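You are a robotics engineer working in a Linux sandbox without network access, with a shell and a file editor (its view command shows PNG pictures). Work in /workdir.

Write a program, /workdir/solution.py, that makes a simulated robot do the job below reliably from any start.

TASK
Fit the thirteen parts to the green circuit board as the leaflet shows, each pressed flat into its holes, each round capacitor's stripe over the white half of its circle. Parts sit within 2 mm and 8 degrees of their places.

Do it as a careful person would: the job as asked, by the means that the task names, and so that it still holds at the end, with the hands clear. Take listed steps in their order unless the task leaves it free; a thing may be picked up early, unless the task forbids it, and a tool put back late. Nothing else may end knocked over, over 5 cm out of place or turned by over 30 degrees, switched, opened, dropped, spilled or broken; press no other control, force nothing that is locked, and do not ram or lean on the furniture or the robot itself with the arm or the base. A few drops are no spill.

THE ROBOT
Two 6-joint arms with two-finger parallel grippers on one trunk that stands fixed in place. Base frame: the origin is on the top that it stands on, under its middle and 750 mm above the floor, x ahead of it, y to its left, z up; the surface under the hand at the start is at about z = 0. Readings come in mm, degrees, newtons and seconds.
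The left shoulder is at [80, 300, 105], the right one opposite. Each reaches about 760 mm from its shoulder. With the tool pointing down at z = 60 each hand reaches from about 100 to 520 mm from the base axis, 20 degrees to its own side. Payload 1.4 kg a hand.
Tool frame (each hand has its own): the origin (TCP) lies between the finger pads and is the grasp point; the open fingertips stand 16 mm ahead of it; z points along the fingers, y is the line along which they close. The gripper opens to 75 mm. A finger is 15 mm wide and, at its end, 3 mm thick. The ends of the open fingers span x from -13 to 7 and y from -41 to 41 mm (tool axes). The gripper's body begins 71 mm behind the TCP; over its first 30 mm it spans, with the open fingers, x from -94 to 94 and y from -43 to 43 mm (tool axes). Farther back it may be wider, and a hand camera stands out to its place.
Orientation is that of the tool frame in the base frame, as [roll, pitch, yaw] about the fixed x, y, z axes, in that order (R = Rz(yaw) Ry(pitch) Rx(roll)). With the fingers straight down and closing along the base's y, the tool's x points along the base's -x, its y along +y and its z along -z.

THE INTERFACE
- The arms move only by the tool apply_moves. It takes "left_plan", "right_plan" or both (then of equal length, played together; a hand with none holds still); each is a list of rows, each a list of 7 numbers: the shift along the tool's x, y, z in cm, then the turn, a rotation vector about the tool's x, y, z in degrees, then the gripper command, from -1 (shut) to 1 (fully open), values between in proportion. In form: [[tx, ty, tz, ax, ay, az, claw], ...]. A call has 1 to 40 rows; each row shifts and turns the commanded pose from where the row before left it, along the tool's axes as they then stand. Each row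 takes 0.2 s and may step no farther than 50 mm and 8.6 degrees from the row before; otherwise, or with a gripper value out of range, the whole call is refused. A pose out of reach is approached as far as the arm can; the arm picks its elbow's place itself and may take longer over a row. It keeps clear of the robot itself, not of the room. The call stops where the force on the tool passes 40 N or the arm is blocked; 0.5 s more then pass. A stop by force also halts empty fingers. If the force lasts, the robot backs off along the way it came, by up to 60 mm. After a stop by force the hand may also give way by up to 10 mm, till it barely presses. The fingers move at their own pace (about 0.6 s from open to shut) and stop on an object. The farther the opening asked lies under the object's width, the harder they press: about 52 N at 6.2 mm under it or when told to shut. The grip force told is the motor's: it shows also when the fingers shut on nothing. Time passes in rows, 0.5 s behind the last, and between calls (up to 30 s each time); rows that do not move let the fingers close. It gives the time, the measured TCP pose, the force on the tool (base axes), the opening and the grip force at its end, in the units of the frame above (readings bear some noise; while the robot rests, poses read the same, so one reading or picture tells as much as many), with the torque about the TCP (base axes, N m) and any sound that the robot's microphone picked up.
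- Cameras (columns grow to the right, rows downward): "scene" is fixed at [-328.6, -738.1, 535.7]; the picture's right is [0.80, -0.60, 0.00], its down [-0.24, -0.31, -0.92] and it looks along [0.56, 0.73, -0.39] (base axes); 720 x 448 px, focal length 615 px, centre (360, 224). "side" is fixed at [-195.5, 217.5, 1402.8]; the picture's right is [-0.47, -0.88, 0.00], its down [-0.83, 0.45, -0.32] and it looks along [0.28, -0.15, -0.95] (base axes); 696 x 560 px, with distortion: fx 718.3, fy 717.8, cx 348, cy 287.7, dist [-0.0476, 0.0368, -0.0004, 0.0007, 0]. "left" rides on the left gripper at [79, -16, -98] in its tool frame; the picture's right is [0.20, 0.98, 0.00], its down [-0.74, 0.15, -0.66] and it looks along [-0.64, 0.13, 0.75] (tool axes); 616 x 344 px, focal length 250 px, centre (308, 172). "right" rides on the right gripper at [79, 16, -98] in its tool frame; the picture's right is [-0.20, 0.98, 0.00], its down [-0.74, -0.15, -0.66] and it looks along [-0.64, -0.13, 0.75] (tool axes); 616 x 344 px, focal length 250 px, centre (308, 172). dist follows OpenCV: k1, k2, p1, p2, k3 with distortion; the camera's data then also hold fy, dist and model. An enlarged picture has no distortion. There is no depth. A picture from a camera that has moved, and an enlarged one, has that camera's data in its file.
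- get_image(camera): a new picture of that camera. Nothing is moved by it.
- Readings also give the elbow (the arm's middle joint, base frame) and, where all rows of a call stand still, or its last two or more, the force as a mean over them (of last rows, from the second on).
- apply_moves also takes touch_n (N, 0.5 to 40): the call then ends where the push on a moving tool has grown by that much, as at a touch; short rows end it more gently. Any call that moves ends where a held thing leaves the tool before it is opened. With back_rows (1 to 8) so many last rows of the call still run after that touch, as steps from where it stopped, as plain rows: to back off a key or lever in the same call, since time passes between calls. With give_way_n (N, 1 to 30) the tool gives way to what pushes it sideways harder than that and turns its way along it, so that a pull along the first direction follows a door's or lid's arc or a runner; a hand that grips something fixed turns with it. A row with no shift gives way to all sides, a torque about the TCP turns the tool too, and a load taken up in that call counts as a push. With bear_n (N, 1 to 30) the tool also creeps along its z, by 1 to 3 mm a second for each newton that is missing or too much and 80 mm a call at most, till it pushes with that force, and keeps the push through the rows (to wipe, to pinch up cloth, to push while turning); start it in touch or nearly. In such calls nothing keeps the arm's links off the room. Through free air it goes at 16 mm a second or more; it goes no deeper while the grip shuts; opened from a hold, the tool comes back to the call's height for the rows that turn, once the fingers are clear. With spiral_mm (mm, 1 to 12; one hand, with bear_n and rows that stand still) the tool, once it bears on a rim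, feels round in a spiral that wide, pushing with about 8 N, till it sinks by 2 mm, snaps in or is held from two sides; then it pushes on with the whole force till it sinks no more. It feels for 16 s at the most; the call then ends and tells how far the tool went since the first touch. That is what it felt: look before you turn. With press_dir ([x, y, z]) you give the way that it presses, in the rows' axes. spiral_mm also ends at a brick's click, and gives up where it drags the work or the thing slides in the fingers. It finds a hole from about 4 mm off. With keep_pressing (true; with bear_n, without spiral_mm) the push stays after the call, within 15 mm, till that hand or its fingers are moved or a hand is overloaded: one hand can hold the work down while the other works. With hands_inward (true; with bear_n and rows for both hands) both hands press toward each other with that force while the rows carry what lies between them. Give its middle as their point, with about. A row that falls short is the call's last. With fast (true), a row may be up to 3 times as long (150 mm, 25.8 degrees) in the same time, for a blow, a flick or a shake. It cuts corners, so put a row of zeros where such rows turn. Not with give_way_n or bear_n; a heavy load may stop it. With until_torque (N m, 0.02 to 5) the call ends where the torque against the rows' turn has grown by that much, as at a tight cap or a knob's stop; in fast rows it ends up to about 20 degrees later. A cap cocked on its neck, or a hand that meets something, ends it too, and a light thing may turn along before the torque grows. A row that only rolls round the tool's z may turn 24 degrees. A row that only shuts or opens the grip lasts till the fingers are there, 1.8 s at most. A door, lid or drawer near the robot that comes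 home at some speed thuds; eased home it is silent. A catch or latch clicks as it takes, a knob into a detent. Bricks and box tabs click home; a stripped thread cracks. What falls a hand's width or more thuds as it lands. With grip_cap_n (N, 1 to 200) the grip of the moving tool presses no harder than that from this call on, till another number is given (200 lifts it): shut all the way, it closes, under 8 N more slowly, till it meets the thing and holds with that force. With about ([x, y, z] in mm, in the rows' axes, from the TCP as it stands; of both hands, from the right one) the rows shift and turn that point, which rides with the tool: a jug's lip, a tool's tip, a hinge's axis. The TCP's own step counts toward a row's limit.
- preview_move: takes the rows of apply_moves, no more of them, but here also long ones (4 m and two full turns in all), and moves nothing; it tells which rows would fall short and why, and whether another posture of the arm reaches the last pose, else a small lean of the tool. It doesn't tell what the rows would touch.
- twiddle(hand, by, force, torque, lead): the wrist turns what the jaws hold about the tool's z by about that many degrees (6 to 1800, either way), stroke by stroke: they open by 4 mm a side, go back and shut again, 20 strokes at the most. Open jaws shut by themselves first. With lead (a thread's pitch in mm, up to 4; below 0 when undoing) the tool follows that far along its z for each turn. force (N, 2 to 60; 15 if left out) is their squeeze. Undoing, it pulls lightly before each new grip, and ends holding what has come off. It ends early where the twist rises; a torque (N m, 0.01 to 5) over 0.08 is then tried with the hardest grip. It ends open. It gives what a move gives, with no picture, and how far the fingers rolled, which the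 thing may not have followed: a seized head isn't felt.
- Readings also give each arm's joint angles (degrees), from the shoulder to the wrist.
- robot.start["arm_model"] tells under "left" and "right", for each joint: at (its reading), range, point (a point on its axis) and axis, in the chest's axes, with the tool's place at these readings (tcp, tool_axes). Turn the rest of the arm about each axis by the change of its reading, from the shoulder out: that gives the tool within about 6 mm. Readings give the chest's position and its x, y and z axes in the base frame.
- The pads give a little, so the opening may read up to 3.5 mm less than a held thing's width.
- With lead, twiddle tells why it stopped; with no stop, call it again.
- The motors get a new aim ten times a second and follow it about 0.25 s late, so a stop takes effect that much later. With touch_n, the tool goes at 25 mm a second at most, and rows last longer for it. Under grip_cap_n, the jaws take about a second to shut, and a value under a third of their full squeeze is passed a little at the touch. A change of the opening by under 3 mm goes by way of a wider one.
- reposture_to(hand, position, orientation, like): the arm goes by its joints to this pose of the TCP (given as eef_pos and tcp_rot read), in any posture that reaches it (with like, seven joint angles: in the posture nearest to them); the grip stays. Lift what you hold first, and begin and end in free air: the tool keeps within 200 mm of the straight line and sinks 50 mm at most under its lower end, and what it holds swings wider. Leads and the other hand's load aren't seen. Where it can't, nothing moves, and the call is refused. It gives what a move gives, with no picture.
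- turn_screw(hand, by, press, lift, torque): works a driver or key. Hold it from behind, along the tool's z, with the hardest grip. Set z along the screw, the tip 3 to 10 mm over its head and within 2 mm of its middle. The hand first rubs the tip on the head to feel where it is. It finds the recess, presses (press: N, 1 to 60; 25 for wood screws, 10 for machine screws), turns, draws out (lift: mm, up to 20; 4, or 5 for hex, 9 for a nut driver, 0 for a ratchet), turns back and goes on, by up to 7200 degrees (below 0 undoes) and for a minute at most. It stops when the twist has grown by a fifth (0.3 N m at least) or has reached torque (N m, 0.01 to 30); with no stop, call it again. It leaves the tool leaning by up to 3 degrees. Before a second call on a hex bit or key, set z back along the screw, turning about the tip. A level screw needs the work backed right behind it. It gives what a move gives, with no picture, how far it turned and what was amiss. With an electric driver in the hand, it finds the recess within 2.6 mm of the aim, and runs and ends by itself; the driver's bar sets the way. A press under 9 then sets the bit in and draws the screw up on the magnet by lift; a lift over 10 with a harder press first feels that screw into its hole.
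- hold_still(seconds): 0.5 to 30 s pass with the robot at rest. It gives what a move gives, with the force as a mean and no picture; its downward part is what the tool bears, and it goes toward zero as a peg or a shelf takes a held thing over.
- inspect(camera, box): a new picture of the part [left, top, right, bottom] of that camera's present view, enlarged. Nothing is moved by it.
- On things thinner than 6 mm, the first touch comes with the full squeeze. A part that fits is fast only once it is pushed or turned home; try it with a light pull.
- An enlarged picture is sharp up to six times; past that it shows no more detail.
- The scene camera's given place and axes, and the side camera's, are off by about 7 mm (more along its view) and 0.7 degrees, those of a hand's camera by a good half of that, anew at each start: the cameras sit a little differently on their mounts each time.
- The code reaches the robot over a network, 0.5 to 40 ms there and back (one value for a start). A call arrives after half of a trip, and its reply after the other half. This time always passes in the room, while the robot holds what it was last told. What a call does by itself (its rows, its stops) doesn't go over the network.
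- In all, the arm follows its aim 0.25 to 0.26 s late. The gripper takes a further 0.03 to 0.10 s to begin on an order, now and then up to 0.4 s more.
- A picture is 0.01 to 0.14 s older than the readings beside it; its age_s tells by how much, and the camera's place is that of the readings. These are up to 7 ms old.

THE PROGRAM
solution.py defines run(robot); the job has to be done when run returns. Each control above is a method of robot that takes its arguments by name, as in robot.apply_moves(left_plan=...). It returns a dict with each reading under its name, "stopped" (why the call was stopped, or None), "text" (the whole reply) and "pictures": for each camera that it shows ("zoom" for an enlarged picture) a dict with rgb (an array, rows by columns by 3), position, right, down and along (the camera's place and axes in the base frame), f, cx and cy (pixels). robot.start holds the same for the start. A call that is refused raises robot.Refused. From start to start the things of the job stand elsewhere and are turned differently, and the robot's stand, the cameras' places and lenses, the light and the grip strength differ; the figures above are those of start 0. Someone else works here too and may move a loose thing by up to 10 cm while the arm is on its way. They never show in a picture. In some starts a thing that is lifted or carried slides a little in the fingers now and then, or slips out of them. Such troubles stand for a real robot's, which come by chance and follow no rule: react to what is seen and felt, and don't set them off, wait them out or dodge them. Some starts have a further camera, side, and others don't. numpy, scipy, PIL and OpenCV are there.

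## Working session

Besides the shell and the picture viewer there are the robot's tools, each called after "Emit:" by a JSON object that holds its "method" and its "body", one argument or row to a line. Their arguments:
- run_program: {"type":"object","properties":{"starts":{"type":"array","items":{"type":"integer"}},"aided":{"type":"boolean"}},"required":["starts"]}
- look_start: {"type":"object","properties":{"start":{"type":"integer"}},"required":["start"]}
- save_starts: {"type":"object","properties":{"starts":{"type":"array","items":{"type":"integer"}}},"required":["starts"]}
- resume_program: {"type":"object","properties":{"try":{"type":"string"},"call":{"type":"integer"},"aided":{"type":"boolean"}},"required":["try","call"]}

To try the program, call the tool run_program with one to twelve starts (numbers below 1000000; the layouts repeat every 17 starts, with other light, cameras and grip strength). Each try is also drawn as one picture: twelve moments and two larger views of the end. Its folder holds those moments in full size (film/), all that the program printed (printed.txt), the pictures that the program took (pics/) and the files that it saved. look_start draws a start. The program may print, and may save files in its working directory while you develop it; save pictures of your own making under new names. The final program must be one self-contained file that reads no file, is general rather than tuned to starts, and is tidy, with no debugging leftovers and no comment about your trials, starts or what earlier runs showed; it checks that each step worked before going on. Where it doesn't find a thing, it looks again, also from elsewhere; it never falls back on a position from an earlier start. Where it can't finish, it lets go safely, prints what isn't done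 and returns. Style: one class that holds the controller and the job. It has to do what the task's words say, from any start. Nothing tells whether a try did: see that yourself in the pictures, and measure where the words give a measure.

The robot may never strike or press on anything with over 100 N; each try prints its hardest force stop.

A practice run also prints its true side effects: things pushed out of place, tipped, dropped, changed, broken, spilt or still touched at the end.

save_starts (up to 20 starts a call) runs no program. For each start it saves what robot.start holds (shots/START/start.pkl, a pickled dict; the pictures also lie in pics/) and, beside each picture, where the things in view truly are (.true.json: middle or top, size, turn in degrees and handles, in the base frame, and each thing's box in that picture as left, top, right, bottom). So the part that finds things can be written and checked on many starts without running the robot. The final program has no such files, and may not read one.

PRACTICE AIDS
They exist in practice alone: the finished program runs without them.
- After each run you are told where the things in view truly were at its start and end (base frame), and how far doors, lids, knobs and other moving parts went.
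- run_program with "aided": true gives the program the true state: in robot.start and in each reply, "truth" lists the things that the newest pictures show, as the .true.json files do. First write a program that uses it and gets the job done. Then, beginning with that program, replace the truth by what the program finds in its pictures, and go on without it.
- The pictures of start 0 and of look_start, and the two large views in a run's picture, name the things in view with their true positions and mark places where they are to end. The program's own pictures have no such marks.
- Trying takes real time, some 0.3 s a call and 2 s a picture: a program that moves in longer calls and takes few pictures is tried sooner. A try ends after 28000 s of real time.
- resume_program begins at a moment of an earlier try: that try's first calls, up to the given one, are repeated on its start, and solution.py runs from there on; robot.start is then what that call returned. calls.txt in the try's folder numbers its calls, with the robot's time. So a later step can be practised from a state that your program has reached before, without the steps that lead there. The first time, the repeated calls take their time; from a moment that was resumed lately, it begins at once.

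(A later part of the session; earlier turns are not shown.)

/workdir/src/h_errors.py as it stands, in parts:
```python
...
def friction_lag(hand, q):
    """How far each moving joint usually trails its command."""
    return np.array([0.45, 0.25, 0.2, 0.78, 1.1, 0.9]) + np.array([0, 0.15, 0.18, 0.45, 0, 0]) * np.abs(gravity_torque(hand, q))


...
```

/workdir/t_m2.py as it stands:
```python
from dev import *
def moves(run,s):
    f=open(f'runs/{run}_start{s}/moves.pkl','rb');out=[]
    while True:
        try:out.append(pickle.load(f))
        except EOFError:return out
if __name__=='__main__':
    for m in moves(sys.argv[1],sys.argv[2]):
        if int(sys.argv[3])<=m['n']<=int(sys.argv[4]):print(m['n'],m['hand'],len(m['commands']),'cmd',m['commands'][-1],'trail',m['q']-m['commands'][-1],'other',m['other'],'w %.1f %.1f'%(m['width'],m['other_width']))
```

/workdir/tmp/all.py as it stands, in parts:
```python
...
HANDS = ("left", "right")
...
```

View /workdir/tmp/a.png

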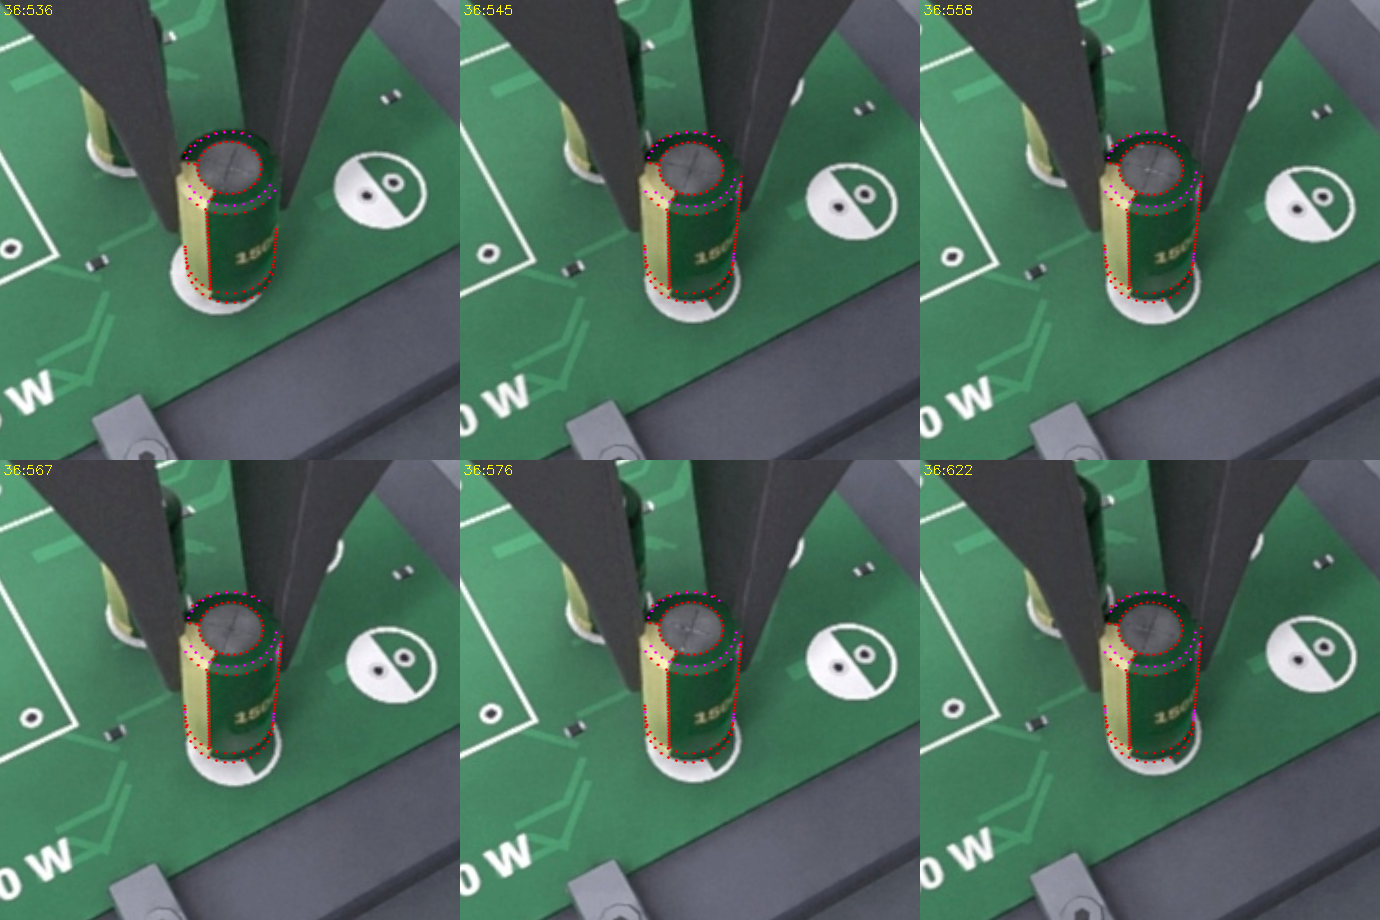

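```bash
cd /workdir && export OMP_NUM_THREADS=1; python3 - <<'E'
import sys;sys.argv=['x']
from t_m2 import *
for m in moves('025',36):
    if 617<=m['n']<=626:print(m['n'],[l for l in m['text'].split('\n') if 'heard' in l or l.startswith(('time','right_eef','right_wrist','right_gripper_w','right_torque'))])
E
cat t_stat.py; python3 t_stat.py 022 | cut -c1-200 | head -70
```

```text
617 ['time_s: 741.9', 'right_eef_pos: [243.0, 77.2, 56.0]', 'right_wrist_force: [-0.2, 2.0, 8.7]', 'right_torque: [0.0, -0.05, 0.01]', 'right_gripper_width: 11.1']
619 ['time_s: 743.5', 'right_eef_pos: [241.9, 77.2, 54.2]', 'right_wrist_force: [-0.6, 0.6, 16.9]', 'right_torque: [-0.01, -0.13, 0.0]', 'right_gripper_width: 11.1']
621 ['time_s: 745.1', 'right_eef_pos: [241.4, 75.1, 51.3]', 'right_wrist_force: [-1.4, 1.0, 25.8]', 'right_torque: [-0.07, -0.19, 0.03]', 'right_gripper_width: 11.1']
623 ['time_s: 746.2', 'right_eef_pos: [241.2, 78.4, 56.5]', 'right_wrist_force: [0.3, 1.1, 4.3]', 'right_torque: [-0.12, -0.09, 0.03]', 'right_gripper_width: 11.1']
624 ['time_s: 747.5', 'right_eef_pos: [240.9, 77.5, 69.7]', 'right_wrist_force: [0.3, -0.5, -1.7]', 'right_torque: [0.06, -0.03, 0.02]', 'right_gripper_width: 11.1', 'heard: pop']
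625 ['time_s: 749.0', 'right_eef_pos: [241.5, 76.0, 94.9]', 'right_wrist_force: [-1.6, -1.0, -1.4]', 'right_torque: [0.02, 0.01, 0.0]', 'right_gripper_width: 11.1']
import sys,re,glob,collections
R=collections.defaultdict(list)
for f in sorted(glob.glob(f'runs/{sys.argv[1]}_start*/log.txt')):
    s=f.split('start')[1].split('/')[0];cur=None;ho=0
    for l in open(f):
        if '=====' in l:k=l.split('= ')[-1].strip();ho=0
        if '] hand_over' in l:ho=1
        if '] insert' in l:cur=dict(s=s,n=0,ho=ho,snap=None,end='?',lu=0);R[k].append(cur)
        if cur:
            if 'line_up' in l and 'TROUBLE' not in l:cur['n']+=1;cur['lu']+=int(l.split()[1])
            if '!! call' in l and 'snap' in l:cur['snap']=1
            if 'TROUBLE' in l:cur['end']='T';cur=None
            elif '] measure' in l:cur['end']='';cur=None
for k,v in R.items():print('%-17s'%k,' '.join('%s:%d%s%s%s'%(c['s'],c['n'],'h' if c['ho'] else '','s' if c['snap'] else '',c['end']) for c in v if c['n']))
a=[c for v in R.values() for c in v if c['n']];print('line-up tries per attempt %.1f'%(sum(c['lu'] for c in a)/sum(c['n'] for c in a)))
terminal          34:1s 36:1hT 39:1hT 39:1hs 40:1hs 41:1hs
inlet             34:1s 36:1s 38:1sT 40:2s 41:1s
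film capacitor    34:1hs 35:1hsT 35:1hs 36:1hT 36:1hT 36:1hT 36:1hs 37:1hs 39:3hs 41:1hs
coil              34:1hs 35:2hs 36:14hT 37:14hT 37:14hT 38:2hs 39:1hs 40:1hs 41:2hs
choke             34:1T 35:3s 36:2s 37:2s 39:2s 41:1
small capacitor   34:1hT 34:1hs 35:5hs 36:2hs 36:1h 37:2hs 37:2hs 41:1hs 41:7hs
transformer       34:1s 35:1s 36:1s 38:2s 39:2s
large capacitor   34:1hsT 34:1hsT
varistor          35:1hs 36:1hsT 36:1hs 37:1hsT 38:1hs 40:1hs
silver heat sink  
black heat sink   38:1hT 38:1hT 38:1hT 38:1hsT 41:1hs
line-up tries per attempt 4.1
```

```bash
cd /workdir && sed -n '/surveyed/,$p' runs/025_start40/log.txt | cut -c1-200 | grep -v "stops so far" | grep -v "heard: " | grep -v "fit \[" | grep -v "trail call"| head -130
```

```text
[315 379s cpu 30] surveyed, lacking [] oddments 2
[315 379s cpu 30] drag left cost 7.0 from [363.  76.   1.] step [20.  4.  0.] dip 0.0 lean 15
       land [ 1.35 -1.53  0.71  0.67  0.41  0.24] room -3 F [-2.3, -1.8, 5.2]
    dragged to [383.  81.   1.]
[333 406s cpu 31] examine [383.  81.   1.] varistor [387.  84.   2.] up [-1.    0.   -0.01] sup 0.72 col 0.97 score 195 lead 30.8
   plan left cost 17.3 at [385.  83.   2.] up [-1.    0.   -0.01] tip [-1.3  0.  10.7] lean 30 open 32
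[333 406s cpu 31] pick
       land [ 3.29  1.86 -0.2  -0.4   0.67  0.67] room -2 F [-1.7, 0.4, 6.1]
       land [1.38 0.52 0.98 0.01 0.18 0.37] room -1 F [-0.7, -0.6, 5.6]
     grasp opening 16.7 of 18.0 force 57
[343 421s cpu 31] put_down left
[359 446s cpu 32] examine [ 149. -124.    5.] varistor [ 148. -120.    4.] up [1.   0.   0.01] sup 0.76 col 0.92 score 202 lead 42.9
   plan left cost 3.8 at [ 148. -118.    4.] up [1.   0.   0.01] tip [-1.7  0.   3.6] lean 9 open 32
[359 446s cpu 33] pick
       land [ 0.89 -0.2   0.87  0.37 -0.08 -0.28] room -2 F [-0.4, 4.9, -0.8]
     grasp opening 16.7 of 18.0 force 57
[369 464s cpu 33] hand_over left cost 3.4 taken tip [-0.   0.2 11.4] z [ 0.   -0.17 -0.98]
       land [ 0.4  -5.39 -2.56  1.02  0.48  0.8 ] room -3 F [-4.0, -5.6, 2.1]
       land [ 0.01  0.79  2.81 -0.04 -0.17 -0.08] room -4 F [-3.1, -3.2, -0.7]
       land [ 0.03 -0.22  1.24 -0.38 -0.19 -0.09] room -5 F [-2.8, -3.6, -0.6]
     grasp opening 7.0 of 8.0 force 57
[388 490s cpu 34] FAILED varistor
[388 490s cpu 34] put_down right
[397 506s cpu 34] ========= small capacitor
   plan left cost 17.4 at [345. -14.   6.] up [-0.2  -0.98  0.02] tip [ 0.5  2.4 25.1] lean 11 open 20
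[397 506s cpu 35] pick
       land [ 3.67 -0.61  1.81 -0.12  0.81 -0.26] room -4 F [0.2, -0.4, 5.1]
       land [-0.18  0.81  0.82 -0.3   0.01 -0.17] room -4 F [-0.7, 1.4, 2.1]
     grasp opening 11.0 of 12.6 force 57
[410 530s cpu 36] put_down left
[425 552s cpu 37] examine [ 133. -106.    7.] small capacitor [130. -98.   6.] up [-0.13 -0.99 -0.01] sup 0.71 col 0.54 score 161 lead 29.9
   plan right cost 2.8 at [ 132. -100.    6.] up [-0.13 -0.99 -0.01] tip [0.4 3.2 3.8] lean 11 open 27
[425 552s cpu 38] pick
       land [ 1.62  1.92  1.21 -0.12  0.63  0.24] room -2 F [1.4, -0.4, 1.8]
       land [ 1.3  -0.11 -0.7  -0.08  0.23 -0.07] room 0 F [1.7, -1.0, 0.8]
     grasp opening 11.0 of 12.6 force 57
[435 567s cpu 38] hand_over right cost 3.1 taken tip [ 2.4  0.  17.5] z [ 0.34  0.   -0.94]
       land [ 1.11  2.3   0.8  -0.22  0.23  0.33] room -4 F [-1.1, -3.6, 1.1]
       land [ 1.39  1.95  1.06 -0.21  0.18  0.31] room -3 F [-1.2, -2.7, 0.9]
       land [ 0.78 -0.82 -1.38  0.15 -0.21 -0.03] room -4 F [-0.6, -2.7, 0.5]
     grasp opening 11.0 of 12.6 force 57
[455 594s cpu 39] present left
     roll #464 [-0.02  0.02 -0.01] sup 0.75 col 0.62 slides [ 0.    0.    2.61 -2.41]
    PRESENTED turn [-0.05 -0.44 -0.05]
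[464 609s cpu 40] insert left tip [ 2.2 -0.  19.9] z [ 0.35  0.01 -0.94]
    line_up 2 bias [-0.14 -0.26  0.03 -0.21 -0.52  0.13]
    press 5.0 kin [ 0.14  0.94  3.13  0.34  0.13 -0.27] F [1.0, -3.6, 8.7]
     seat: off [0.19 1.31 2.66] turn [ 0.66  0.4  -0.34] ray [ 0.73  0.15 -0.67] axis at h 3.1 stray 1.2 t -0.6 out
    line_up 5 bias [ 0.15 -0.27 -0.21 -0.24  0.33  0.22]
  !! call 494 heard snap
    press 5.0 kin [-0.71 -0.52  1.12 -0.03 -0.03 -0.35] F [0.2, -1.6, 5.0]
    press 14.0 kin [-0.24 -2.01  0.64 -0.04  0.01 -0.59] F [0.4, -1.4, 15.7]
[498 653s cpu 41] measure
     roll #507 [ 0.    0.01 -0.01] sup 0.67 col 0.30 slides [-0.02 -0.03  0.02  0.02]
   MEASURED small capacitor [ 0.11  0.05 -0.06  0.04  0.01 -0.5 ]
[507 665s cpu 42] done small capacitor
[507 665s cpu 42] ========= small capacitor
   plan right cost 22.6 at [ 111. -229.    7.] up [-0.04 -1.    0.  ] tip [-0.5 -1.6 17.4] lean 25 open 20
[507 665s cpu 42] pick
       land [-0.24  3.72 -0.7  -1.22  0.09  1.63] room -10 F [-0.4, -0.1, 0.9]
       land [ 0.91  1.22  0.93 -0.45  0.5   0.36] room -10 F [-1.2, -0.1, 2.0]
     grasp opening 11.0 of 12.6 force 57
[517 680s cpu 43] put_down right
[530 695s cpu 43] examine [ 142. -115.    8.] small capacitor [ 139. -118.    5.] up [ 0.22 -0.98  0.  ] sup 0.70 col 0.55 score 154 lead 61.7
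   plan left cost 2.6 at [ 140. -116.    5.] up [ 0.22 -0.98  0.  ] tip [-0.6  2.8  1.8] lean 10 open 27
[530 695s cpu 43] pick
       land [ 0.97 -1.14  0.82  0.12  0.03 -0.1 ] room -2 F [-0.7, 5.8, 0.8]
     grasp opening 11.0 of 12.6 force 57
[540 712s cpu 44] hand_over left cost 3.0 taken tip [ 0.  0. 15.] z [ 0.  0. -1.]
       land [-1.39 -2.12  1.75  0.21 -0.05 -0.26] room -4 F [-0.5, -3.5, 0.7]
       land [ 0.83 -0.51 -0.58  0.1  -0.15 -0.13] room -3 F [-1.8, -3.4, 0.5]
     grasp opening 11.0 of 12.6 force 57
[557 735s cpu 45] present right
     roll #567 [-0.01  0.   -0.01] sup 0.79 col 0.28 slides [-0.   -0.   -0.47 -1.6 ]
    PRESENTED turn [0.34 0.11 1.95]
[567 749s cpu 45] insert right tip [ 0.6 -0.6 15.8] z [-0.02  0.   -1.  ]
    line_up 5 bias [ 0.03 -0.36  0.05 -0.29 -0.3   0.05]
    press 5.0 kin [ 0.16 -0.55  2.05  0.01 -0.39 -0.22] F [-0.8, -0.1, 5.2]
     seat: off [ 1.28 -0.32  1.94] turn [ 0.29 -2.4  -0.13] ray [-0.47  0.25 -0.85] axis at h -0.1 stray 0.3 t 2.4 HOME
    press 14.0 kin [ 1.18 -0.83  1.51 -0.   -1.39  0.02] F [0.2, 2.7, 15.6]
     seat: off [ 1.27 -0.41  1.69] turn [ 0.22 -1.48  0.1 ] ray [-0.49  0.24 -0.84] axis at h -0.3 stray 0.2 t 2.4 HOME
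    press 23.0 kin [ 1.05 -1.32  1.42  0.2  -1.08  0.01] F [0.1, 1.4, 25.8]
     seat: off [ 1.2  -0.46  1.69] turn [ 0.37 -1.01  0.12] ray [-0.49  0.25 -0.84] axis at h -0.3 stray 0.1 t 2.3 HOME
[594 781s cpu 46] measure
     roll #601 [ 0.42 -0.32 58.67] sup 0.21 col 0.03 slides [ 0.04  0.04  0.05 -0.04]
   MEASURED small capacitor None
[601 788s cpu 46] measure
     roll #607 [ -0.26   0.33 -45.51] sup 0.22 col 0.31 slides [-0.01  0.04 -0.01 -0.04]
   MEASURED small capacitor None
  TROUBLE Trouble the small capacitor doesn't sit well @ ['advance', 'verify']
[613 796s cpu 47] examine [ 235. -133.   35.] small capacitor [ 242. -135.   33.] up [-0.06 -0.71  0.7 ] sup 0.71 col 0.60 score 149 lead 48.3
   plan right cost 2.7 at [ 243. -135.   35.] up [-0.06 -0.71  0.7 ] tip [-0.5  3.   7.3] lean 18 open 27
[613 796s cpu 47] pick
       land [ 0.31  0.22  2.25 -0.07  0.25  0.24] room -5 F [0.0, 0.9, 1.9]
       land [ 0.7   0.57  0.82  0.08 -0.01 -0.01] room -5 F [0.1, 0.6, 1.7]
     grasp opening 12.1 of 12.6 force 57
  !! call 622 heard pop
[623 812s cpu 47] present right
     roll #630 [0.01 0.02 0.23] sup 0.73 col 0.54 slides [-0.    0.   -1.64 -2.89]
    PRESENTED turn [ 0.6   0.48 -5.03]
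[630 822s cpu 48] insert right tip [-0.8  2.6  7. ] z [-0.13  0.51 -0.85]
    line_up 3 bias [-0.05 -0.15 -0.17 -0.27  0.38  0.03]
    press 5.0 kin [-0.33  0.65  0.65 -0.16 -0.06  0.4 ] F [1.8, 0.2, 3.6]
     seat: off [0.12 0.67 0.37] turn [-0.23 -0.15  0.29] ray [-0.1   0.9  -0.42] axis at h 0.7 stray 0.2 t -0.7 HOME
  !! call 647 heard snap
    press 14.0 kin [-0.04 -0.28 -0.33 -0.47 -0.1   0.41] F [2.5, 0.5, 14.3]
[650 850s cpu 48] measure
     roll #657 [-0.03  0.01 -0.01] sup 0.63 col 0.43 slides [-0.06  0.05  0.01 -0.07]
   MEASURED small capacitor [ 0.24  0.04 -0.1   0.08 -0.18  2.65]
[657 856s cpu 49] done small capacitor
[657 856s cpu 49] ========= small capacitor
Traceback (most recent call last):
  File "solution.py", line 2723, in run
    try:c.work()
        ~~~~~~^^
  File "solution.py", line 2565, in work
    self.fit_step(*steps[count - 1])
    ~~~~~~~~~~~~~^^^^^^^^^^^^^^^^^^^
  File "solution.py", line 2646, in fit_step
    if s.reply['time_s']>OPT.get('limit',1e9):raise SystemExit('time')
                                              ^^^^^^^^^^^^^^^^^^^^^^^^
SystemExit: time

[657 856s cpu 49] end rss 221
```

```bash
cd /workdir && export OMP_NUM_THREADS=1; cat src/h_errors.py | sed -n 1,70p; cat > t_fr.py <<'E'
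import sys;A=sys.argv[1:];sys.argv=['x']
from t_m2 import *
for d in sorted(glob.glob(f'runs/{A[0]}_start*')):
    s=d.split('start')[1];M=moves(A[0],s)
    for h in HANDS:
        R=[[] for _ in range(6)];last=None
        for m in M:
            if m['hand']!=h:continue
            c=m['commands']
            if last is not None and len(c)>3 and len(c)<9 and np.abs(c[-1]-c[-2]).max()<1e-6:
                mv=m['q']-last;lag=friction_lag(h,m['q'])
                for j in range(6):
                    if abs(mv[j])>1.0:R[j].append((np.sign(mv[j]),(c[-1][j]-m['q'][j])*np.sign(mv[j])-lag[j]))
            last=m['q']
        R=[np.array(r) for r in R]
        if min(len(r) for r in R)>8:print(s,h[0],' | '.join('%5.2f %5.2f (%.2f)'%(np.median(r[r[:,0]>0,1]),np.median(r[r[:,0]<0,1]),1.48*np.median(np.abs(r[:,1]-np.median(r[:,1])))) for r in R))
E
python3 t_fr.py 025;  python3 t_fr.py 022
```

```text
# ---------------------------------------------------------------- how the arms differ from their readings

# An arm's errors, as usual values and spreads. For each joint: its offset, its bend under the arm's weight, its bend
# under the motor's pull, its play toward that pull and its play toward the weight. Then the camera's mount and the arm's foot.
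USUAL_ERRORS = np.r_[np.zeros(6), 0, 0.05, 0.05, 0.33, 0.39, 0.25, 0.16, 0.08, 0.04, 0.09, 0.13, 0.14,
                     0.08, np.zeros(5), 0, 0.22, 0.05, 0.13, 0.12, 0.07, np.zeros(6), 0, 0, -1.0, 0, -0.9, 0]
ERROR_SPREAD = np.r_[0.3, 0.4, 0.5, 2.0, 1.2, 2.4, 0.01, 0.02, 0.07, 0.1, 0.2, 0.35, 0.08, 0.04, 0.02, 0.04, 0.08, 0.07,
                     0.04, 0.04, 0.03, 0.02, 0.05, 0.04, 0.01, 0.12, 0.06, 0.05, 0.05, 0.12,
                     3.0, 3.0, 4.0, 0.3, 0.3, 0.2, 9.0, 1.5, 1.5, 0.1, 0.45, 0.01]


def error_causes(hand, q, trail):
    """What each of a joint's five errors grows with; trail is the reading less the command."""
    torque = gravity_torque(hand, q)
    trail = np.clip(trail + np.zeros_like(torque), -4, 4)
    return np.stack([np.ones_like(torque), torque, trail, np.clip(trail / 0.15, -1, 1), np.tanh(torque / 0.1)], -2)


def arm_model(hand, errors):
    """An arm as its errors make it."""
    base = shift(BASE_X, SIDE[hand] * BASE_Y, 0)
    return Record(errors=errors, joints=errors[:30].reshape(5, 6), mount=camera_mount(hand) @ twist(errors[30:36]),
                  foot=base @ twist(errors[36:]) @ inv(base))


def friction_lag(hand, q):
    """How far each moving joint usually trails its command."""
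    return np.array([0.45, 0.25, 0.2, 0.78, 1.1, 0.9]) + np.array([0, 0.15, 0.18, 0.45, 0, 0]) * np.abs(gravity_torque(hand, q))


def sighting(view, fit):
    """What one view of the board tells about the camera's pose."""
    back = np.kron(np.eye(2), view.camera[:3, :3].T)
    spread = 2 * back @ fit.spread @ back.T + np.diag([0.35] * 3 + [0.1] * 3) ** 2
    return Record(hand=view.hand, q=view.q, causes=error_causes(view.hand, view.q, view.trail), seen=inv(view.camera) @ fit.pose,
                  weights=np.linalg.inv(np.linalg.cholesky(spread)))


def fit_errors(sightings, board, errors):
    """The level board's pose and both arms' errors that best explain the sightings."""
    count = len(USUAL_ERRORS)
    spread = np.r_[100, 100, 0.5, 20, ERROR_SPREAD, ERROR_SPREAD]
    usual = np.r_[board[:2, 3], BOARD_HEIGHT, np.degrees(np.arctan2(board[1, 0], board[0, 0])), USUAL_ERRORS, USUAL_ERRORS]
    x = np.r_[usual[:4], errors["left"], errors["right"]]

    def misfit(hand, own, values):
        arm = arm_model(hand, values[4:])
        camera = arm.foot @ forward(hand, own.q + (own.causes * arm.joints).sum(1)) @ arm.mount
        seen = inv(camera) @ shift(values[:3]) @ turn(0, 0, values[3])
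        return np.einsum("nij,nj->ni", own.weights, np.c_[seen[:, :3, 3] - own.seen[:, :3, 3], rotvec(seen @ inv(own.seen))]).ravel()

    for tolerance in (30.0, 8.0, 3.0, 3.0):
        information, pull = np.diag(spread ** -2.0), (usual - x) / spread ** 2
        for k, hand in enumerate(HANDS):
            seen_by = [s for s in sightings if s.hand == hand]
            if seen_by:
                own = Record(**{name: np.array([getattr(s, name) for s in seen_by]) for name in ("q", "causes", "seen", "weights")})
                columns = np.r_[0:4, 4 + k * count:4 + (k + 1) * count]
                left = misfit(hand, own, x[columns])
                J = np.array([misfit(hand, own, x[columns] + step) - left for step in 0.01 * np.eye(len(columns))]) / 0.01
                trust = 1 / (1 + (left / tolerance) ** 2)
                information[np.ix_(columns, columns)] += (J * trust) @ J.T
                pull[columns] -= J @ (trust * left)
        x += np.linalg.solve(information, pull)
    return shift(x[:3]) @ turn(0, 0, x[3]), dict(zip(HANDS, x[4:].reshape(2, -1)))
35 l -0.00 -0.11 (0.14) | -0.13  0.33 (0.26) | -0.06 -0.06 (0.22) | -0.04  0.16 (0.23) | -0.31 -0.17 (0.20) | -0.15 -0.15 (0.12)
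35 r -0.16 -0.03 (0.12) | -0.39  0.39 (0.60) | -0.24  0.14 (0.29) |  0.01 -0.01 (0.24) | -0.43 -0.47 (0.23) | -0.15 -0.17 (0.13)
36 l  0.01  0.09 (0.12) | -0.20  0.11 (0.36) | -0.24 -0.03 (0.39) |  0.02  0.11 (0.38) | -0.32 -0.14 (0.17) | -0.02 -0.07 (0.18)
36 r  0.08  0.05 (0.10) | -0.25  0.24 (0.23) | -0.12  0.14 (0.27) | -0.06 -0.03 (0.22) | -0.13  0.01 (0.21) | -0.03  0.03 (0.19)
37 l  0.14 -0.05 (0.14) | -0.23  0.37 (0.47) | -0.07  0.13 (0.23) | -0.16 -0.14 (0.25) | -0.17 -0.18 (0.19) | -0.17 -0.10 (0.14)
37 r  0.01  0.06 (0.08) | -0.05  0.16 (0.18) | -0.09  0.18 (0.23) |  0.06  0.17 (0.33) | -0.05 -0.21 (0.13) |  0.02 -0.02 (0.19)
38 l -0.01  0.07 (0.08) | -0.13  0.26 (0.30) |  0.01  0.18 (0.23) | -0.00  0.11 (0.21) | -0.31 -0.17 (0.16) | -0.12 -0.07 (0.15)
39 l -0.02 -0.05 (0.12) | -0.17  0.15 (0.31) | -0.19  0.19 (0.28) | -0.04  0.08 (0.28) | -0.16 -0.04 (0.15) | -0.16 -0.14 (0.22)
39 r  0.02 -0.09 (0.09) | -0.24  0.11 (0.27) | -0.09  0.21 (0.30) |  0.05 -0.10 (0.22) |  0.21 -0.25 (0.36) | -0.02 -0.11 (0.18)
40 l -0.06 -0.10 (0.14) | -0.15  0.15 (0.23) | -0.29  0.10 (0.36) |  0.04  0.10 (0.23) | -0.20 -0.30 (0.19) | -0.08 -0.20 (0.21)
40 r  0.01  0.00 (0.14) | -0.11  0.21 (0.24) | -0.10  0.10 (0.22) |  0.02  0.17 (0.23) | -0.18 -0.32 (0.20) | -0.04 -0.04 (0.19)
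34 l -0.24  0.13 (0.27) | -0.17  0.18 (0.34) |  0.36 -0.69 (0.80) | -0.52  0.62 (0.79) | -0.39 -0.12 (0.25) |  0.01 -0.14 (0.29)
34 r -0.16  0.15 (0.27) | -0.31  0.11 (0.41) | -0.98  1.06 (0.91) |  0.69 -0.93 (1.02) | -0.54  0.01 (0.42) | -0.01  0.01 (0.22)
35 l  0.02 -0.04 (0.22) | -0.01  0.09 (0.26) |  0.03 -0.29 (0.40) | -0.40  0.56 (0.67) | -0.48 -0.21 (0.25) | -0.36 -0.08 (0.24)
35 r -0.25  0.11 (0.28) | -0.17  0.25 (0.45) | -0.05  0.09 (0.43) | -0.22  0.43 (0.50) | -0.30 -0.18 (0.23) | -0.27  0.12 (0.31)
36 l -0.11  0.20 (0.26) | -0.20  0.09 (0.29) | -0.59  0.53 (0.63) |  0.31 -0.35 (0.52) | -0.48 -0.16 (0.29) | -0.04  0.01 (0.21)
36 r -0.02  0.08 (0.13) |  0.12 -0.19 (0.29) | -1.08  1.10 (1.70) |  0.57 -0.58 (0.98) | -0.31  0.05 (0.29) | -0.12  0.02 (0.22)
37 l  0.26 -0.14 (0.43) |  0.70 -0.34 (0.86) | -0.32  0.34 (0.56) | -0.62  0.36 (0.79) |  0.11 -0.39 (0.37) |  0.20 -0.40 (0.48)
37 r  0.16 -0.12 (0.18) | -0.46  0.39 (0.47) |  0.06 -0.11 (0.49) | -0.05  0.17 (0.36) | -0.26 -0.08 (0.17) |  0.09 -0.11 (0.20)
38 l -0.28  0.32 (0.48) | -0.41  0.46 (0.58) |  0.08  0.23 (0.46) |  0.09  0.09 (0.49) | -0.15 -0.44 (0.30) | -0.39  0.18 (0.41)
38 r -0.16  0.33 (0.37) | -0.14  0.15 (0.24) |  0.17 -0.33 (0.46) | -0.77  0.27 (0.76) | -0.32 -0.22 (0.25) | -0.40  0.06 (0.37)
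39 l -0.04 -0.15 (0.15) | -0.02  0.01 (0.23) | -0.23  0.10 (0.34) | -0.10  0.19 (0.35) | -0.21 -0.12 (0.20) | -0.14 -0.19 (0.17)
39 r  1.02 -0.21 (0.91) | -0.19  0.20 (0.39) | -0.42  0.41 (0.64) |  0.36 -0.47 (0.58) |  0.18 -0.35 (0.43) |  0.09 -0.28 (0.45)
40 l -0.01 -0.14 (0.11) | -0.13  0.22 (0.29) | -0.23  0.04 (0.34) |  0.01  0.11 (0.27) | -0.42 -0.33 (0.15) | -0.09 -0.21 (0.17)
40 r -0.23  0.21 (0.34) | -0.03  0.11 (0.18) | -0.32  0.36 (0.54) | -0.09  0.22 (0.32) | -0.21 -0.12 (0.32) | -0.11 -0.00 (0.14)
41 l -0.06  0.01 (0.24) | -0.01 -0.09 (0.34) | -0.14  0.08 (0.53) | -0.62  0.44 (0.75) | -0.25 -0.03 (0.29) | -0.25  0.14 (0.37)
41 r -0.12  0.12 (0.26) |  0.11 -0.06 (0.28) | -0.81  0.69 (0.96) |  0.21 -0.34 (0.50) | -0.19 -0.25 (0.19) | -0.29  0.06 (0.34)
```

```bash
cd /workdir && wc -l src/*.py && cat opt.json && cat build.py
```

```text
   190 src/a_geom.py
   104 src/b_shapes.py
   138 src/c_parts.py
   150 src/d_fit.py
   241 src/e_search.py
   108 src/f_board.py
   116 src/g_space.py
    67 src/h_errors.py
   117 src/i_grasps.py
   129 src/j_bench.py
   347 src/m_control.py
    53 src/n_calibrate.py
   150 src/o_survey.py
   181 src/p_plan.py
   347 src/q_handle.py
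   140 src/r_job.py
  2578 total
{"troubles":8,"step_limit":300,"limit":760,
"36":{"only":["coil","small capacitor","silver heat sink"]},
"37":{"only":["terminal","coil","large capacitor","black heat sink"]},
"38":{"only":["film capacitor","large capacitor","black heat sink"]},
"39":{"only":["varistor","coil","large capacitor","silver heat sink"],"drag":1,"put":1},
"40":{"only":["varistor","small capacitor"]},
"35":{"only":["inlet","large capacitor","silver heat sink","black heat sink"]}}
import glob,sys
s=''.join(open(f).read() for f in sorted(glob.glob('/workdir/src/[a-z]_*.py')))
for f in sys.argv[1:]: s+='\n\n'+open(f).read()
open('/workdir/solution.py','w').write(s);compile(s,'solution.py','exec');print(s.count('\n'),'lines')
```

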